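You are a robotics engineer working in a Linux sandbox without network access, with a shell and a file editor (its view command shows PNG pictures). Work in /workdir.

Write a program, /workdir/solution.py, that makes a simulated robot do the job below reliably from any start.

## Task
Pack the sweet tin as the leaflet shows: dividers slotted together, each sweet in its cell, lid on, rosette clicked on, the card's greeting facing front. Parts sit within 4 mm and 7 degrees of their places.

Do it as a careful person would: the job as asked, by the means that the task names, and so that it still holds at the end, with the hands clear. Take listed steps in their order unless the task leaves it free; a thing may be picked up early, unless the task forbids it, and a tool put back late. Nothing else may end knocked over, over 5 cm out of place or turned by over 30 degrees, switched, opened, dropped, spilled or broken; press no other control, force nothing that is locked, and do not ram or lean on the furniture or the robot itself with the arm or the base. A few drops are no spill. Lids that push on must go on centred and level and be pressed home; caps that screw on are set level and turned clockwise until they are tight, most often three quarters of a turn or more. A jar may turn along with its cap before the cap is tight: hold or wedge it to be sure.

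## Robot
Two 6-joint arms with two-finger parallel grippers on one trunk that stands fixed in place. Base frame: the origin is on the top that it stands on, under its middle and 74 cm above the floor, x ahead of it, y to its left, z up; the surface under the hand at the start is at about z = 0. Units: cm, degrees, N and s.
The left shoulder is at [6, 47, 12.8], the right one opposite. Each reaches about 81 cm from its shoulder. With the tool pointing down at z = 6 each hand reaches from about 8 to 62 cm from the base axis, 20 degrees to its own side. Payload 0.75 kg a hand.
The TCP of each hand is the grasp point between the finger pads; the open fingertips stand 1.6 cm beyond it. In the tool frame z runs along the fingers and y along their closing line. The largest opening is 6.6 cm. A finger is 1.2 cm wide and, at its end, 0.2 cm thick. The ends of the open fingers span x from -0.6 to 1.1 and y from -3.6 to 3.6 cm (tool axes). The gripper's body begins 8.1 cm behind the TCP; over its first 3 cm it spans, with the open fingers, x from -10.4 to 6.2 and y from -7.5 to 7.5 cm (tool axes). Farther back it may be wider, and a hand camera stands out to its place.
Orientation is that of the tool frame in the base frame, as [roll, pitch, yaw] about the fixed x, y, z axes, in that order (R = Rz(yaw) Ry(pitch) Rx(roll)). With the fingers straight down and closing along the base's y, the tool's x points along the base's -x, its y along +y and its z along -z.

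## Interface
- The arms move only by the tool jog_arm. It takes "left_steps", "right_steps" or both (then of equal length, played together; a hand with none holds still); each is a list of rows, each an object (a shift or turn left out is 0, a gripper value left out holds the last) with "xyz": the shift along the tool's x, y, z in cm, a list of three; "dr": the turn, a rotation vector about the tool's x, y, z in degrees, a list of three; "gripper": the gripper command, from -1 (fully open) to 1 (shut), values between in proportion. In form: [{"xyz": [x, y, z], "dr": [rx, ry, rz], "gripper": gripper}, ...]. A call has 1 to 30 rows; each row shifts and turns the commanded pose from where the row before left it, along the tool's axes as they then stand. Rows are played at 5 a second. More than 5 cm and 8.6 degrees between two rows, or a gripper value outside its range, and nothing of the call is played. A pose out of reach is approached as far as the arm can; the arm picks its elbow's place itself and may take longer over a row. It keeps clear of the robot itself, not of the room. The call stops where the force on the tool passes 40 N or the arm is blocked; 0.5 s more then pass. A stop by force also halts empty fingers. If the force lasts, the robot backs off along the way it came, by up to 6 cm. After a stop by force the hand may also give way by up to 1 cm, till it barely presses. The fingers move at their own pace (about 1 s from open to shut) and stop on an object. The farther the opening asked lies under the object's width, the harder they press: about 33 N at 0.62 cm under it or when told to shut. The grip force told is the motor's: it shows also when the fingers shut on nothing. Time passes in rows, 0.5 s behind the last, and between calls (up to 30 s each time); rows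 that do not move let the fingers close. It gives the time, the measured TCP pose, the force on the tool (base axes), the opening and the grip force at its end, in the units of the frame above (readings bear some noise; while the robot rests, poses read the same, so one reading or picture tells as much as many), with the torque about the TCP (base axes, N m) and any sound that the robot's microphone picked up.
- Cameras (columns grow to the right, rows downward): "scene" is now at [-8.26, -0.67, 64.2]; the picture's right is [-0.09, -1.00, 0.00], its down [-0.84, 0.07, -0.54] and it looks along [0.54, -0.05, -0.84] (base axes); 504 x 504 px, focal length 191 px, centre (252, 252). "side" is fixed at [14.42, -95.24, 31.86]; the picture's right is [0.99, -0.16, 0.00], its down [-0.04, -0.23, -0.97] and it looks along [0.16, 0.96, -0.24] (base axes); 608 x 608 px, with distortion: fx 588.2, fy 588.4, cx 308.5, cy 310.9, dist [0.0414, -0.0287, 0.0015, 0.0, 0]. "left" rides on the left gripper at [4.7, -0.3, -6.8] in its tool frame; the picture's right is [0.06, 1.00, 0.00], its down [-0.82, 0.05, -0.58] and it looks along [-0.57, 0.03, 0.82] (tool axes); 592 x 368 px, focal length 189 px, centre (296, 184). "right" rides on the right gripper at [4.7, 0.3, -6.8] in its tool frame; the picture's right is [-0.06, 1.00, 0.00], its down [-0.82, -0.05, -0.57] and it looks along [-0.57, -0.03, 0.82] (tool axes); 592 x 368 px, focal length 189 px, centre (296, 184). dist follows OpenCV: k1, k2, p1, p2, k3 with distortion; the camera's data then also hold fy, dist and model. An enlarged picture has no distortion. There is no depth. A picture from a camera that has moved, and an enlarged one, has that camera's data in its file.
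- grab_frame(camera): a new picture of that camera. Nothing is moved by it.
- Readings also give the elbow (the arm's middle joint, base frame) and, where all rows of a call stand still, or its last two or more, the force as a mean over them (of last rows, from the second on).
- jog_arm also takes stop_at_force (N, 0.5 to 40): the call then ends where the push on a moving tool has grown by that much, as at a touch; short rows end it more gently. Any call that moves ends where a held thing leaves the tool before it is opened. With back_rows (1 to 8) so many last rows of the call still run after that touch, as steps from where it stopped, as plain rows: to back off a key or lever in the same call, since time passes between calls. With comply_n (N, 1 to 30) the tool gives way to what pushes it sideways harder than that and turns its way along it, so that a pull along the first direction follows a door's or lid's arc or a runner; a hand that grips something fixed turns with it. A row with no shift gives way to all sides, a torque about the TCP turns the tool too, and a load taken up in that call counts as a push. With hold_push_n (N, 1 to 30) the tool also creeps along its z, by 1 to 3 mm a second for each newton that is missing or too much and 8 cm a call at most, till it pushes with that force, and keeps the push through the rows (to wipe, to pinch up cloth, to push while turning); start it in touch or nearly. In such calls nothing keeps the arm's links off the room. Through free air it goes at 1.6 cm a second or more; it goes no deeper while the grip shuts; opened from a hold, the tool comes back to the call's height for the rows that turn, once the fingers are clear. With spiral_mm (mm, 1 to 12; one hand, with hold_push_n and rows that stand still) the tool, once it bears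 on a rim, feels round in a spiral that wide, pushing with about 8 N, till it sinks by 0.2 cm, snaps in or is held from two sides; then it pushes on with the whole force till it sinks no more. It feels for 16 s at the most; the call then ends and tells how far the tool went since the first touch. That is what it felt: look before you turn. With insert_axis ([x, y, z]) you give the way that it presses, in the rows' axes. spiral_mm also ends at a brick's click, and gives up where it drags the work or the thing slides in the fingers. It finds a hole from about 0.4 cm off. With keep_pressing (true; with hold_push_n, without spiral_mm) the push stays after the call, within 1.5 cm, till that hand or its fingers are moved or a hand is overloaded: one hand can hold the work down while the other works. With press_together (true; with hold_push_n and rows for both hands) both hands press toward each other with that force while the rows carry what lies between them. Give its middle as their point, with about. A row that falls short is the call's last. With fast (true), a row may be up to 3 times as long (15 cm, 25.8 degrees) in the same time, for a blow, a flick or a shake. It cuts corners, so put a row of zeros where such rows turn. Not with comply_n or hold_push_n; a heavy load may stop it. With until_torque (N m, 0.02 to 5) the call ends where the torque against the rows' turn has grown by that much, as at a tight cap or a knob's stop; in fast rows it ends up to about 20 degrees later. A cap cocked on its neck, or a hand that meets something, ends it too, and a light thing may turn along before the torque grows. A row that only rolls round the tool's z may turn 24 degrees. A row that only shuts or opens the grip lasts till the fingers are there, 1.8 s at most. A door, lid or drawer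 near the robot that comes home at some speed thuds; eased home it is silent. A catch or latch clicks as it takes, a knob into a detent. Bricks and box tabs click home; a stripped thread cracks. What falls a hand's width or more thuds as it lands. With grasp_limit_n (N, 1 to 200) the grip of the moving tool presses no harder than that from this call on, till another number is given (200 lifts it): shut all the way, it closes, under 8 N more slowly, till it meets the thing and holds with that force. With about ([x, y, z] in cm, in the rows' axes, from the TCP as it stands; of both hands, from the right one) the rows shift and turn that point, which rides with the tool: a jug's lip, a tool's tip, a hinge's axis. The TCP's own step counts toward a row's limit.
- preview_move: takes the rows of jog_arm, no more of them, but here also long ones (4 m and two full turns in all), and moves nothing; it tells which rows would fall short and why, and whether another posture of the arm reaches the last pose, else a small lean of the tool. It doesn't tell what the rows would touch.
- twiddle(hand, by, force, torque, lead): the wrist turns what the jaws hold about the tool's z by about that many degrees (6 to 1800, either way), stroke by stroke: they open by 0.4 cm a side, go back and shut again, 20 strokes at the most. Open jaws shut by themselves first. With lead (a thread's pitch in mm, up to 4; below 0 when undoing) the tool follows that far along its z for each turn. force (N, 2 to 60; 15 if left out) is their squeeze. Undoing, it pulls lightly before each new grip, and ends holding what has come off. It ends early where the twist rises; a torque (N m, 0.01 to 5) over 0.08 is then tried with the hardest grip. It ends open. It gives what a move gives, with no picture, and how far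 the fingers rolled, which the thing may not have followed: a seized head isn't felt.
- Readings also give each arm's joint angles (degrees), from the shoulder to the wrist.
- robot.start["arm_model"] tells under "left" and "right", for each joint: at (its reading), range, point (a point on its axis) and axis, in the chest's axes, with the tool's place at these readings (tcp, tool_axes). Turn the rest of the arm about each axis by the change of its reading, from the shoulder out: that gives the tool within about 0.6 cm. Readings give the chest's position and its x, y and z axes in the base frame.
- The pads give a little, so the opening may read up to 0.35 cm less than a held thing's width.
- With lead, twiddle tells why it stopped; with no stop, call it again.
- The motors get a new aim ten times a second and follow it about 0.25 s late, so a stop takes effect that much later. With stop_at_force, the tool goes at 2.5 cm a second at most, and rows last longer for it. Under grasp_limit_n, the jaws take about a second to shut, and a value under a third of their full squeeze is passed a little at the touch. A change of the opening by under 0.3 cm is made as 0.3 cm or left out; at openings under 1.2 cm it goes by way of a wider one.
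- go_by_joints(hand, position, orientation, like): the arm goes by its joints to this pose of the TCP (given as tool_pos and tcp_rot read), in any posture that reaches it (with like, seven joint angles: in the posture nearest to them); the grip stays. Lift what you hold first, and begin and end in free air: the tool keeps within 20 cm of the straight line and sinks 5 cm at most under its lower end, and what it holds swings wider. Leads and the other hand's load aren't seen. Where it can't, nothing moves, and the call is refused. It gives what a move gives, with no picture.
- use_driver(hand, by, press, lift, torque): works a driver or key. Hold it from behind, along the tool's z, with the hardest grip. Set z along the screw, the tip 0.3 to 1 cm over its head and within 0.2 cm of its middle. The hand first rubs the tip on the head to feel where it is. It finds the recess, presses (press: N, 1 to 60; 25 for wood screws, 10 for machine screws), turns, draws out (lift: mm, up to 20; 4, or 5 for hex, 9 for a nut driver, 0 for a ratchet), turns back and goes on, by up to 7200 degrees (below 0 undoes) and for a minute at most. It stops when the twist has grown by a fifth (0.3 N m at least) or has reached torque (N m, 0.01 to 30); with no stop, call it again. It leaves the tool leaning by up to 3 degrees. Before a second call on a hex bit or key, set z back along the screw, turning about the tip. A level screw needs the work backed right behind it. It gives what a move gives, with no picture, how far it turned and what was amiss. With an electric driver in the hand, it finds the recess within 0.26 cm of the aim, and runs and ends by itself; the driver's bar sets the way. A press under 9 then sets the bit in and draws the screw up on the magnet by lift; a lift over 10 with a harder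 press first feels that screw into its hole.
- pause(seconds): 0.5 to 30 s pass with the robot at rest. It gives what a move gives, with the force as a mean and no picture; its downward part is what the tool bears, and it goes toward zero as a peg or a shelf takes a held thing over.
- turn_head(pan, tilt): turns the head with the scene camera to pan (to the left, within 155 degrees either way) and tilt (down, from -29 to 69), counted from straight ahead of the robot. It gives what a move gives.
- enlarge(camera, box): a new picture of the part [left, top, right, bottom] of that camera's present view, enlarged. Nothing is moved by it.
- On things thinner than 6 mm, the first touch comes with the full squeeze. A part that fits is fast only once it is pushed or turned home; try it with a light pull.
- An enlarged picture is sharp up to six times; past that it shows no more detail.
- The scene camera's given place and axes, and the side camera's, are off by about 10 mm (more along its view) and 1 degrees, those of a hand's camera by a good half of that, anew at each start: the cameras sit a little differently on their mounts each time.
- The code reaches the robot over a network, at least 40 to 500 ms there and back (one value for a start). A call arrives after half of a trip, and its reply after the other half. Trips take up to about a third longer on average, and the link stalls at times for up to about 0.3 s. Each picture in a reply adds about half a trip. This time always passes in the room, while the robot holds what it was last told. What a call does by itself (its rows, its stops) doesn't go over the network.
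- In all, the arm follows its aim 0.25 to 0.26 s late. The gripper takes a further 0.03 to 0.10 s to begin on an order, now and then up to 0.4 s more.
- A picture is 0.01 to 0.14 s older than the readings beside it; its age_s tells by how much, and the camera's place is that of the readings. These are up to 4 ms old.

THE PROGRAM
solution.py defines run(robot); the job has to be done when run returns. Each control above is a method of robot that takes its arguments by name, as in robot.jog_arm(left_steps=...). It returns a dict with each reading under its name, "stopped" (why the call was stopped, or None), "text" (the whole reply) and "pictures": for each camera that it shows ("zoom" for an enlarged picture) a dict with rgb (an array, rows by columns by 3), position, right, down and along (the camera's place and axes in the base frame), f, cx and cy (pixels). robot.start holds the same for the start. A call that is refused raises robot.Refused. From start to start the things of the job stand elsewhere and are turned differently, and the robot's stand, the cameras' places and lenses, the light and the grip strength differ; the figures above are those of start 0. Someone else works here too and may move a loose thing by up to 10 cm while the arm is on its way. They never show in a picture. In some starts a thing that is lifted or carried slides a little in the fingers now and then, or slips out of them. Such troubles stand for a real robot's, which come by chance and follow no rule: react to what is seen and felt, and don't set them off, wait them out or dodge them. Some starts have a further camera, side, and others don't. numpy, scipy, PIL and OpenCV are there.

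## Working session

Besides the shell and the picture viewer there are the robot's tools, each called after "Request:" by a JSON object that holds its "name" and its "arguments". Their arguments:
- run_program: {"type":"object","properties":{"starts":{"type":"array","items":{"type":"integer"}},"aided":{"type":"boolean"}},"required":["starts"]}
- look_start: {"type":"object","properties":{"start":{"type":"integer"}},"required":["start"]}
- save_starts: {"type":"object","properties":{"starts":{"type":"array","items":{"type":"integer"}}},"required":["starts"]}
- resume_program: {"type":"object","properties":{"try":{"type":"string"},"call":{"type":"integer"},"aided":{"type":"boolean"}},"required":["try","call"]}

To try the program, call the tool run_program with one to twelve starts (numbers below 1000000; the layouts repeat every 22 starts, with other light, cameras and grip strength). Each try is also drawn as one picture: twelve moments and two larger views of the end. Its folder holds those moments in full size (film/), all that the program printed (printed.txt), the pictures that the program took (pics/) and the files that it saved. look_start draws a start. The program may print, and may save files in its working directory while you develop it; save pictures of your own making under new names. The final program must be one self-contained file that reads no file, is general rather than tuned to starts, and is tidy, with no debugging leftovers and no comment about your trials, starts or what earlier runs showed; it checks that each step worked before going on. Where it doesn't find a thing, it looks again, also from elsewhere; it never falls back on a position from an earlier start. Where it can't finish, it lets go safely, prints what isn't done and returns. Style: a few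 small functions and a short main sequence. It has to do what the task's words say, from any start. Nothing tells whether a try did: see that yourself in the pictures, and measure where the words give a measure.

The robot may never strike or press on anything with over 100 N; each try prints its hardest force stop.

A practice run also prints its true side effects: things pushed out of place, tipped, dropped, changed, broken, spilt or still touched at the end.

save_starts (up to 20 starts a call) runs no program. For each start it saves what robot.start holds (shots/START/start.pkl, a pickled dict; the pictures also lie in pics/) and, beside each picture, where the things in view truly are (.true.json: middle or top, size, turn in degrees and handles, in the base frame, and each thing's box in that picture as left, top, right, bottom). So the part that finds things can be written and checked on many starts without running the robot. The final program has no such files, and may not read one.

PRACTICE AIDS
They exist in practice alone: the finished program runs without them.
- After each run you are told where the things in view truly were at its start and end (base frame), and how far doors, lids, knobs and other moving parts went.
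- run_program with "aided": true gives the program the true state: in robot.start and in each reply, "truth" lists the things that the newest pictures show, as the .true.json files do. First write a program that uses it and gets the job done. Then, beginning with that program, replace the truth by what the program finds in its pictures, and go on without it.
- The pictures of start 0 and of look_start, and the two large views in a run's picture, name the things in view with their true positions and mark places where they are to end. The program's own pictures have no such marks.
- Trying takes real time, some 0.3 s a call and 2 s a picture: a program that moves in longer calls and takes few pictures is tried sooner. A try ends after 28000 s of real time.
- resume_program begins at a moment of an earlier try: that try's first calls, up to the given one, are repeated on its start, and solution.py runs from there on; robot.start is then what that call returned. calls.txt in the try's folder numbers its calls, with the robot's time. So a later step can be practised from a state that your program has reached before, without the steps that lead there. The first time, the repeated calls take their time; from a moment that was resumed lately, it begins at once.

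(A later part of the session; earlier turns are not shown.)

View /workdir/v/a.png

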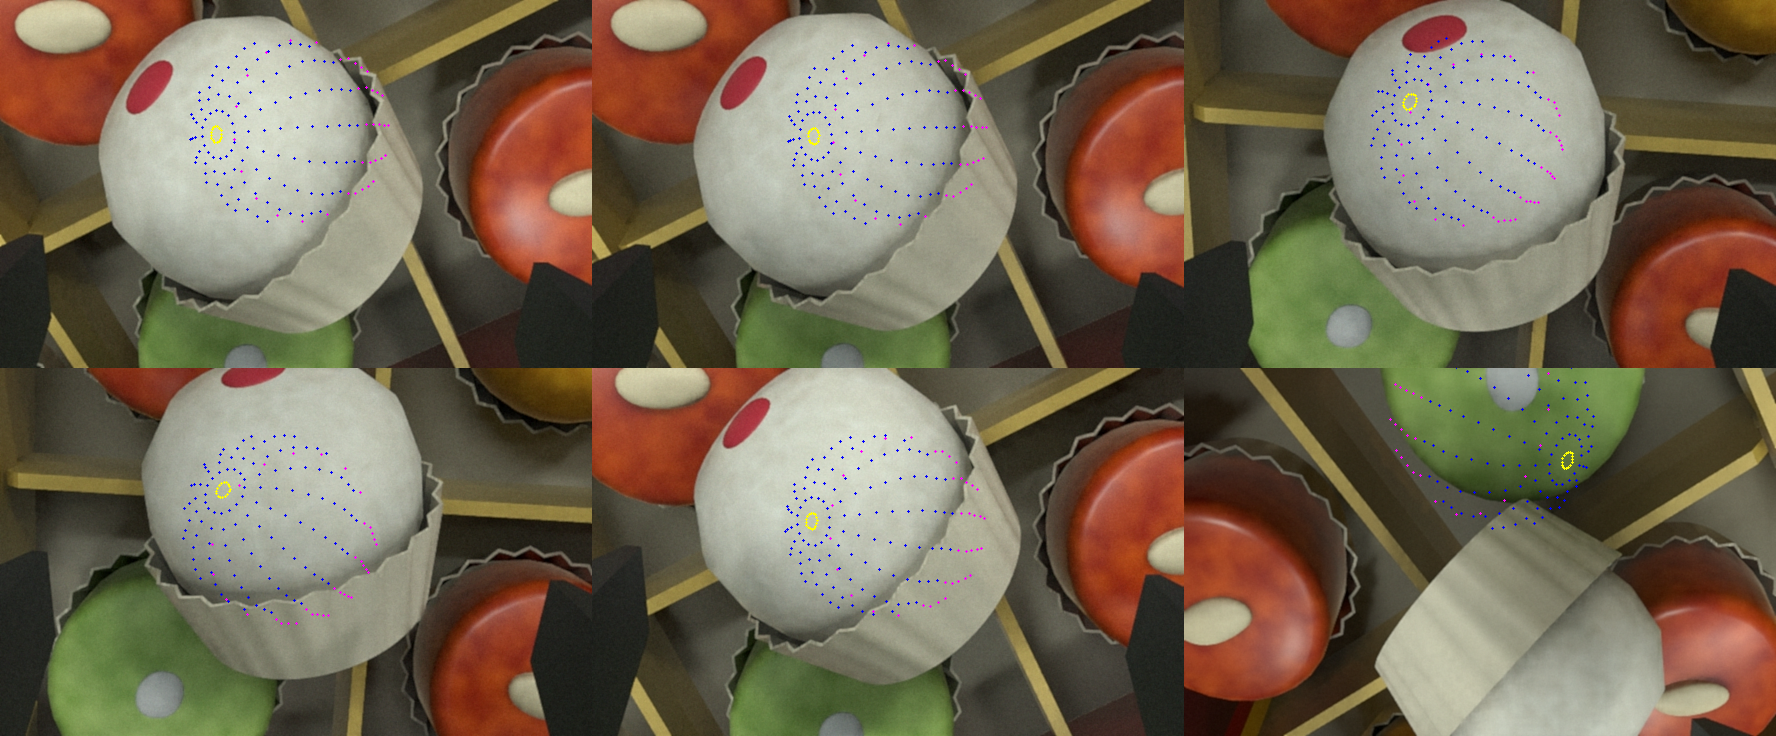

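```bash
cd /workdir && wc -l src/*.py && cat src/f_bench.py src/g_job.py
```

```text
   61 src/a_geometry.py
  218 src/b_arm.py
  242 src/c_vision.py
  293 src/d_things.py
   84 src/e_cameras.py
  281 src/f_bench.py
  191 src/g_job.py
 1370 total


# ---------------------------------------------------------------- the bench

TABLE = (29, 2), (27, 52)


def apart(thing, A, B):
    """How far any corner of the thing moves between two poses."""
    corners = box(*np.outer(thing.extent, [-0.5, 0.5]) * thing.oblong, [0, thing.height])
    return norm(apply(A, corners) - apply(B, corners), axis=1).max()


def those(kind, things):
    return [(thing, T) for thing, T in things if isinstance(thing, kind)]


class Bench:
    """The robot, its last survey of the table, and the tin with what has gone into it."""

    def __init__(self, robot):
        self.robot, self.scene = robot, Camera(robot)
        self.arms = Arm(robot, 'left'), Arm(robot, 'right')
        self.views, self.loose, self.tried = [], {}, []
        self.tin, self.ready, self.packed, self.errand = None, False, [], None

    @property
    def closed(self):
        return any(thing is LID for thing, _ in self.packed)

    def contents(self, tin=None):
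        return [(thing, (self.tin if tin is None else tin) @ place) for thing, place in self.packed]

    def looks(self, tin, others=()):
        """What the tin is known by just now, and the bodies that hide parts of that."""
        if self.closed:
            return CLOSED_TIN, bodies([*others, *those(Rosette, self.contents(tin))])
        if those(Lid, others):
            return GLAZED_TIN, bodies(others)
        return Tin(Grid(those(Divider, self.packed))), bodies([*others, *those(Sweet, self.contents(tin))])

    def park(self, but=None):
        for arm in self.arms:
            if arm is not but:
                arm.park()

    def survey(self):
        """Pictures the table from the head in enlarged tiles, with the arms out of the way."""
        self.park()
        self.scene.look()
        self.views = [self.scene.zoom(box([x, x + 29], [y, y + 38], [0, 4])) for x in (2, 29) for y in (-53, -17, 19)]
        self.loose = {}

    def find(self, thing):
        """Where such things stand that are not packed yet, going by the last survey."""
        if thing not in self.loose:
            if not self.views:
                self.survey()
            spread, self.loose[thing] = (1, 1, 0.2, 0, 0, 8 * thing.oblong), []
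            avoid = [(T, (5, 5)) for _, T in those(Sweet, self.contents())]
            if not isinstance(thing, Sweet):
                avoid = [(self.tin, np.add(LID.extent, 1))]
            for guess in search(self.views, thing, *TABLE, avoid, most=10):
                fit = Fit(self.views, thing, guess, spread, 1.2)
                if thing.label is not None:
                    fit = Fit(self.views, thing, right_way_round(self.views, thing, fit.pose), spread, 0.4)
                if fit.quality > 0.7 and all(norm((fit.pose - T)[:2, 3]) > 2 for T in self.loose[thing]):
                    self.loose[thing].append(fit.pose)
        return self.loose[thing]

    def holds(self, T):
        """Whether the pose T lies in or over the tin."""
        return TIN.beyond((inv(self.tin) @ T)[:3, 3]) < 0

    def locate_tin(self):
        """Finds the tin with the head's camera and levels that camera by it; gives the picture."""
        self.park()
        wide = self.scene.look()
        for guess in search([wide], CLOSED_TIN if self.closed else TIN, *TABLE, cell=0.3, most=3):
            if self.tin is not None and abs(wrap(heading(guess) - heading(self.tin))) > 90:
                guess = guess @ pose(rz=180)
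            if not self.packed:
                self.scene.balance(wide, guess)
            view, (shell, covers) = self.scene.zoom_on(TIN, guess, 3), self.looks(guess)
            fit = Fit([view], shell, guess, FREE, 1.5, covers)
            if fit.quality > 0.7:
                self.tin = on_table(fit.pose)
                self.scene.levelling = self.tin @ inv(fit.pose) @ self.scene.levelling
                view.place = self.tin @ inv(fit.pose) @ view.place
                return view
        raise Trouble('the tin is not to be seen')

    def sight_tin(self, views, others=()):
        """The tin's pose as a hand's camera has it, with those other things before it."""
        shell, covers = self.looks(self.tin, others)
        fit = Fit(views, shell, self.tin, (0.3, 0.3, 0.1, 0.3, 0.3, 0.7), 1., covers)
        if min(fit.shares) < 0.33:
            raise Trouble('the tin is not where it was')
        self.tin = on_table(fit.pose)
        return fit.pose


# ---------------------------------------------------------------- taking and putting

class Errand:
    """A thing's way from its source to its goal (in the tin's frame), the arm and its grasp on the thing."""

    def __init__(self, thing, source, goal, arm, grasp):
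        self.thing, self.source, self.goal, self.arm, self.grasp = thing, source, goal, arm, grasp
        self.arrived = False


def crowding(tool, fingers, things):
    """A cost that grows as the fingers, with the tool at that pose, come near those things."""
    gap = min(thing.distance(apply(inv(T) @ tool, fingers)).min() for thing, T in things)
    return 15 * max(0, 0.35 - gap) ** 2


def plan(bench, thing, sources, place):
    """The easiest errand from one of the sources to the place in the tin."""
    inside = [(TIN, bench.tin), *bench.contents()]
    around = inside + [(sweet, T) for sweet in SWEETS.values() if isinstance(thing, Sweet) for T in bench.find(sweet)]

    def rank(arm, grasp, poses, opening, things):
        fingers, ranked = Fingers(opening).corners(), []
        for T in poses:
            cost = arm.effort(raised(T @ grasp, thing.heights[0]))
            cost += 0.3 * sum(norm(twist(inv(tool) @ T @ grasp) / [2, 2, 1, 8, 8, 25]) < 1 for tool in bench.tried)
            if cost < 100:
                near = [(other, P) for other, P in things if other is TIN or 1 < norm((P - T)[:2, 3]) < 14]
                ranked.append((cost + crowding(T @ grasp, fingers, near), T))
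        return sorted(ranked, key=lambda entry: entry[0])[:3]

    options = []
    for arm in bench.arms:
        for grasp in thing.grasps:
            picks = rank(arm, grasp, [T @ pose(rz=turn) for T in sources for turn in thing.turns], thing.opening, around)
            puts = rank(arm, grasp, [bench.tin @ place @ pose(rz=turn) for turn in thing.turns],
                        thing.width + thing.release, inside)
            slant_and_height = norm(grasp[:2, 2]) + 2 * apply(grasp, PADS)[2]
            options += [(a + b + slant_and_height, arm, T, grasp, P) for a, T in picks for b, P in puts]
    for cost, arm, T, grasp, P in sorted(options, key=lambda option: option[0])[:24]:
        bench.park(but=arm)
        arm.grip(thing.opening)
        if all(arm.reaches(raised(Q @ grasp, thing.heights[0]), Q @ grasp) for Q in (T, P)):
            print('plan', thing.name, arm.side, round(cost, 2), twist(T), twist(P), twist(pose(ry=180) @ grasp)[3:])  #D
            bench.tried.append(T @ grasp)
            return Errand(thing, T, inv(bench.tin) @ P, arm, grasp)
    raise Trouble('no hand can bring the %s to its place' % thing.name if sources else 'no %s is to be seen' % thing.name)


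def centred(thing, held):
    """The pose in the hand that a thing takes on as the pads close on it."""
    if thing.width == thing.extent[1] and thing.oblong:
        twisted = np.degrees(np.cross(held[:3, 1] * np.sign(held[1, 1]), [0, 1, 0]))
        held = pose(*PADS, *twisted) @ inv(pose(*PADS)) @ held
    return pose(y=-held[1, 3]) @ held


def take(bench, arm, thing, T, grasp):
    """Steers the hand down to the thing by sight and grips it."""
    bench.park(but=arm)
    arm.grip(thing.opening)
    in_tin = inv(bench.tin) @ T

    def sight(T, slack=1.5):
        if thing.lookout is not None and bench.holds(T):
            return bench.sight_tin([arm.camera.look()], [(thing, T)]) @ in_tin
        fit = best_fit(arm.camera.study(thing, T), thing, T, (1, 1, 0.3, 0, 0, 4 * thing.oblong), slack)
        if fit.quality < 0.6 or fit.seen < 20:
            raise Trouble('the %s is not where it was' % thing.name)
        return fit.pose

    clear = thing.height - apply(grasp, [0, 0, 1.6])[2] + 0.7
    arm.travel(raised(T @ grasp, clear + 2.5), 9)
    for height in (clear, 0):
        for _ in range(4):
            before, T = T, sight(T)
            if height or apart(thing, before, T) < 0.4:
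                break
            arm.move(raised(T @ grasp, clear), 2., 0.15)
        arm.move(raised(T @ grasp, height), 2. if height else 0.7, 0.15)
    T = sight(T, 0.6)
    if norm((T @ grasp - arm.tool)[:3, 3]) > 0.8:
        raise Trouble('the %s is not between the fingers' % thing.name)
    width = arm.grip(0, thing.squeeze)
    print('took', thing.name, width, twist(inv(T @ grasp) @ arm.tool).round(2))  #D
    if not thing.width - 0.4 < width < thing.width + 0.3:
        raise Trouble('the fingers did not close on the %s' % thing.name)
    arm.load = centred(thing, inv(arm.tool) @ T)


def let_go(arm, gap):
    """Opens the fingers by that much and draws them up."""
    arm.load = None
    arm.grip(min(arm.opening + gap, FULL_OPENING))
    arm.rise(4.)


def carry(bench, errand):
    """Draws the thing up from where it stood and brings it over its goal."""
    arm, thing = errand.arm, errand.thing
    top = max(T[2, 3] + other.height for other, T in [(CARD, pose(z=TRAY)), *bench.contents()])
    arm.rise(2., 0.7)
    arm.travel(raised(bench.tin @ errand.goal, thing.heights[0] + 0.4) @ inv(arm.load),
               top + 1.3 + (arm.tool - arm.tool @ arm.load)[2, 3])


def sight_load(arm, thing, views, covers):
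    """How the thing sits in the hand."""
    fit = best_fit(views, thing, arm.tool @ arm.load, thing.play, 0.8, covers, apply(inv(arm.load), PADS), 0.6)
    if fit.quality < 0.4:
        raise Trouble('the %s is not to be made out in the hand' % thing.name)
    return inv(arm.tool) @ fit.pose


def line_up(bench, errand, nudge):
    """Lowers the held thing in stages, lining it up by sight at each; gives its goal in the room.

    A divider is measured only above the rim, as the walls shade its ends farther down."""
    arm, thing, stage = errand.arm, errand.thing, 0
    for _ in range(12):
        views = arm.camera.study(thing, arm.tool @ arm.load)
        tin = bench.sight_tin(views[:1], [(thing, arm.tool @ arm.load)])
        if stage == 0 or not isinstance(thing, Divider):
            arm.load = sight_load(arm, thing, views, bodies(bench.contents(tin)) * thing.blends_in)
        goal = tin @ errand.goal @ pose(y=nudge)
        print('stage', stage, 'miss', twist(inv(raised(goal, thing.heights[stage])) @ arm.tool @ arm.load), 'held', twist(pose(ry=180) @ arm.load))  #D
        stage += apart(thing, arm.tool @ arm.load, raised(goal, thing.heights[stage])) < 2 * thing.tolerance
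        if stage == len(thing.heights):
            return goal
        arm.move(raised(goal, thing.heights[stage]) @ inv(arm.load), 0.6, 0.7 * thing.tolerance)
    raise Trouble('the %s does not line up' % thing.name)


def goes_in(errand, goal):
    """Lowers the lined-up thing the rest of the way, unless it catches on something."""
    arm, thing = errand.arm, errand.thing
    top, bottom = thing.heights[-1], thing.drop
    for height in np.linspace(top, bottom, int((top - bottom) / 1.7) + 2)[1:]:
        T = raised(goal, height) @ inv(arm.load)
        arm.move(T, 0.6)
        print('down', twist(inv(goal) @ arm.tool @ arm.load), arm.reply[arm.side + '_ft_force'])  #D
        if not thing.push and (arm.tool - T)[2, 3] > 0.6:
            arm.rise(2.5, 0.7)
            return False
        if not thing.push and norm((arm.tool - T)[:3, 3]) > thing.tolerance:
            arm.move(T, 0.6, 0.7 * thing.tolerance, 3)
    if thing.push:
        arm.press(thing.push, **({'spiral_mm': thing.spiral} if thing.spiral else {}))
        print('pressed', twist(inv(goal) @ arm.tool @ arm.load), arm.reply[arm.side + '_ft_force'], said(arm))  #D
        arm.anchor()
    return True


def put(bench, errand):
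    """Sets the held thing in its place, presses it home if it is a tight fit, and lets go."""
    arm, thing = errand.arm, errand.thing
    carry(bench, errand)
    errand.arrived = True
    if not any(goes_in(errand, line_up(bench, errand, nudge)) for nudge in (0, 0.2, -0.2)):
        raise Trouble('the %s does not go in' % thing.name)
    let_go(arm, thing.release)


def inspect(bench, errand):
    """The pose in the tin's frame at which the thing has come to rest; None if it is not by its goal."""
    arm, thing, goal = errand.arm, errand.thing, bench.tin @ errand.goal
    if thing.lookout is None:
        lookout = raised(goal @ errand.grasp, 4.)
    else:
        lookout = min((goal @ pose(rz=turn) @ thing.lookout for turn in (0, 180)), key=arm.effort)
        arm.grip(FULL_OPENING)
    if norm(twist(inv(lookout) @ arm.tool)) > 4:
        arm.move(lookout)
    views = arm.camera.study(thing, goal)
    tin = bench.tin if thing is LID else bench.sight_tin(views[:1], [(thing, goal)])
    covers = bodies(bench.contents(tin)) * thing.blends_in
    fit = best_fit(views, thing, tin @ errand.goal, thing.rest, 1., covers, enough=0.75, also=thing.hitches)
    print('inspect', thing.name, round(fit.quality, 2), fit.shares, twist(inv(tin @ errand.goal) @ fit.pose))  #D
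    return inv(tin) @ right_way_round(views, thing, fit.pose) if max(fit.shares) > 0.4 else None


# ---------------------------------------------------------------- getting ready

FAR_STATIONS = [(-12, 8, 14, -50, 0), (-8, 8, 13, -90, 0), (-10, 14, 12, -60, 0)]
STATIONS = [(0, 6, 12, -90, 0), (2, 12, 15, -100, -10), (-4, 5, 11, 0, 0), (0, -2, 12, 60, 20), (6, 6, 11, -160, 10),
            (0, 18, 13, -80, 0)]


def calibrate(bench, arm, stations):
    """Learns the arm's camera mount and joint offsets by looking at the tin from stations; gives the views."""
    (x, y), s, mounts, sightings, views = bench.tin[:2, 3], arm.sign, [], [], []
    bench.park(but=arm)
    arm.grip(FULL_OPENING)
    for dx, dy, z, yaw, tilt in stations:
        T = hand(x + dx, y + dy * s, z, yaw * s, tilt)
        if arm.reaches(T):
            arm.travel(T, 9)
            view = arm.camera.look()
            views.append(view)
            mounts += [mount for mount in [fit_mount(arm, view)] if mount is not None]
            fit = Fit([view], TIN, bench.tin, FREE, 1.5 if sightings else 3.)
            if mounts and fit.quality > 0.6:
                arm.camera.balance(view, fit.pose)
                sightings.append((arm.q, inv(view.place) @ fit.pose, fit.doubt))
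                view.place = bench.tin @ inv(fit.pose) @ view.place
                misses = fit_joint_offsets(arm, np.median(mounts, 0), bench.tin, sightings)
    if len(sightings) < 0.6 * len(views) or not views or np.std(misses) > 2.5:
        raise Trouble('the %s hand does not see the tin where it should be' % arm.side)
    print('calibrated', arm.side, len(sightings), np.std(misses).round(2), arm.offsets.round(2), twist(arm.base).round(2), len(mounts), np.median(mounts, 0), np.ptp(mounts, axis=0)[:3])  #D
    return views


def find_berth(bench):
    """A free place for the tin, square to the robot, where both hands reach all over it."""
    points, _ = colour_map([], None, (21, 0), (14, 26), 0, 0.2)
    rgb = np.max([view.colours(view.pixels(points)) for view in bench.views], 0)
    tint = cv2.blur(rgb / (rgb[..., 1:2] + 1), (3, 3))
    own = (TIN.beyond(apply(inv(bench.tin), points)) < 0.2) | (TIN.beyond(apply(inv(bench.tin), points - [2.5, 0, 0])) < 0.2)
    taken = (abs(tint - np.median(tint[~own], 0)).max(-1) > 0.08) & ~own
    taken = points[cv2.morphologyEx(taken.astype(np.uint8), cv2.MORPH_OPEN, np.ones((5, 5))) > 0]
    quarters = round(heading(bench.tin) / 90)
    places = [pose(20 if quarters % 2 else 22, y, rz=90 * quarters) for y in np.arange(-8, 10, 0.2)]
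    return max(places, key=lambda T: TIN.beyond(apply(inv(T), taken)).min(initial=1.) - 0.05 * abs(T[1, 3] - 2))


def wall_grasp(bench, goal):
    """A free hand and its grasp on a wall of the tin, by which it can slide the tin to goal."""
    walls = [pose(rz=90 * k) @ pose(x=(TIN.extent[k % 2] - TIN.wall) / 2) for k in range(4)]
    grasps = [wall @ hand(0, 0, TIN.height + 0.4, yaw) for wall in walls for yaw in (-90, 90)]
    options = [(arm.effort(bench.tin @ G) + arm.effort(goal @ G) + 0.1 * (bench.tin @ G)[0, 3], arm, G)
               for arm in bench.arms if arm.load is None for G in grasps]
    for cost, arm, grasp in sorted(options, key=lambda option: option[0]):
        arm.grip(TIN.opening)
        if cost < 100 and arm.reaches(raised(bench.tin @ grasp, 4), bench.tin @ grasp, goal @ grasp):
            return arm, grasp
    return None, None


def draw_tin_near(bench):
    """Where the tin stands off its berth, a free hand takes it by a wall and slides it there."""
    goal = find_berth(bench)
    print('tin', twist(bench.tin), 'berth', twist(goal))  #D
    if bench.closed or apart(TIN, bench.tin, goal) < 3:
        return
    arm, grasp = wall_grasp(bench, goal)
    if arm is None:
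        return
    if not bench.ready:
        calibrate(bench, arm, FAR_STATIONS)
    take(bench, arm, TIN, bench.tin, grasp)
    arm.load, start = None, on_table(arm.tool @ inv(grasp))
    for share in (0.3, 0.65, 1):
        arm.move(start @ pose(*share * twist(inv(start) @ goal)) @ grasp, 1.5, 0.3 if share == 1 else None)
    let_go(arm, TIN.opening)
    bench.locate_tin()


def get_ready(bench):
    """Brings the tin within reach, tunes both arms by it and finds its front."""
    bench.robot.turn_head(pan=0, tilt=58)
    bench.locate_tin()
    bench.survey()
    draw_tin_near(bench)
    before = bench.tin
    views = [view for arm in bench.arms for view in calibrate(bench, arm, STATIONS)] + [bench.locate_tin()]
    if apart(TIN, before, bench.tin) > 0.5:
        raise Trouble('the tin has moved')
    bench.tin, bench.ready = right_way_round(views, TIN, bench.tin), True
    print('ready', twist(bench.tin))  #D


# ---------------------------------------------------------------- the job

CHART = ['RGWR', 'YRYG', 'WYGW']
STEPS = ([(LONG, pose(0, y, TIN.floor)) for y in (2.75, -2.75)]
         + [(SHORT, pose(x, 0, TIN.floor, rz=90)) for x in (-5.5, 5.5, 0)]
         + [(sweet, pose(5.5 * c - 8.25, 5.5 - 5.5 * r, TIN.floor))
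            for letter, sweet in SWEETS.items() for r in range(3) for c in range(4) if CHART[r][c] == letter]
         + [(LID, pose(z=LID.seat)), (ROSETTE, pose(z=LID.seat + LID.knob)),
            (CARD, pose(0, LID.slot, LID.seat + LID.plate))])


def seated(errand, found):
    miss = twist(inv(errand.goal) @ found)
    return norm(miss[:2]) < errand.thing.leeway and miss[2] < 0.35 and norm(miss[3:]) < 4


def sources(bench, thing):
    """Where to fetch such a thing from; one that has strayed into the tin comes first."""
    needed = sum(other is thing for other, _ in STEPS[len(bench.packed):])
    if len(bench.find(thing)) < needed:
        bench.survey()
    found = bench.find(thing)
    if len(found) < needed and bench.errand and bench.errand.arrived:
        raise Trouble('a %s has gone astray' % thing.name)
    return [T for T in found if bench.holds(T)] or found


def install(bench, thing, place):
    """Brings one thing to its place, going on from wherever an earlier go was broken off."""
    for _ in range(4):
        errand = bench.errand
        if errand is None or errand.arm.load is None:
            found = inspect(bench, errand) if errand and errand.arrived else None
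            if found is not None and seated(errand, found):
                bench.packed.append((thing, errand.goal))
                bench.errand, bench.tried = None, []
                return
            errand = bench.errand = plan(bench, thing, sources(bench, thing) if found is None else [bench.tin @ found], place)
            errand.arrived = found is not None
            bench.loose[thing] = [T for T in bench.find(thing) if norm((T - errand.source)[:2, 3]) > 1]
            bench.views = []
            take(bench, errand.arm, thing, errand.source, errand.grasp)
        put(bench, errand)
    raise Trouble('the %s does not sit right' % thing.name)


def put_back(bench):
    """Sets down what a hand still holds where it was taken from."""
    errand = bench.errand
    if errand and errand.arm.load is not None:
        arm, T = errand.arm, errand.source @ inv(errand.arm.load)
        arm.travel(raised(T, 6), 9)
        with suppress(Trouble):
            arm.move(T, 0.6)
        let_go(arm, errand.thing.release)


def draw_back(bench):
    """Takes both hands up and out of the way; a hand that holds something keeps it."""
    for arm in bench.arms:
        if arm.tool[2, 3] < 12:
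            if arm.load is None:
                arm.grip(min(arm.opening + 0.8, FULL_OPENING))
            arm.rise(12 - arm.tool[2, 3])
    bench.park()


def persist(bench, step, *details):
    """Does a step; after any trouble, draws back, takes stock and tries again."""
    for go in range(6):
        try:
            if go:
                draw_back(bench)
            if go and bench.ready:
                bench.locate_tin()
                bench.survey()
                draw_tin_near(bench)
            return step(bench, *details)
        except (Trouble, bench.robot.Refused) as error:
            print('TROUBLE', error)  #D
            trouble = error
    raise Trouble(trouble)


def run(robot):
    bench = Bench(robot)
    try:
        persist(bench, get_ready)
        for thing, place in STEPS:
            persist(bench, install, thing, place)
    except Trouble as trouble:
        print('Not done, as %s: %s' % (trouble, ', '.join(thing.name for thing, _ in STEPS[len(bench.packed):])))
    for step in (put_back, draw_back, draw_back):
        with suppress(Trouble, robot.Refused):
            step(bench)


def said(arm):  #D
    return [l for l in arm.reply['text'].split('\n') if not l.startswith(('left_', 'right_', 'time', 'chest', 'head'))]  #D
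```

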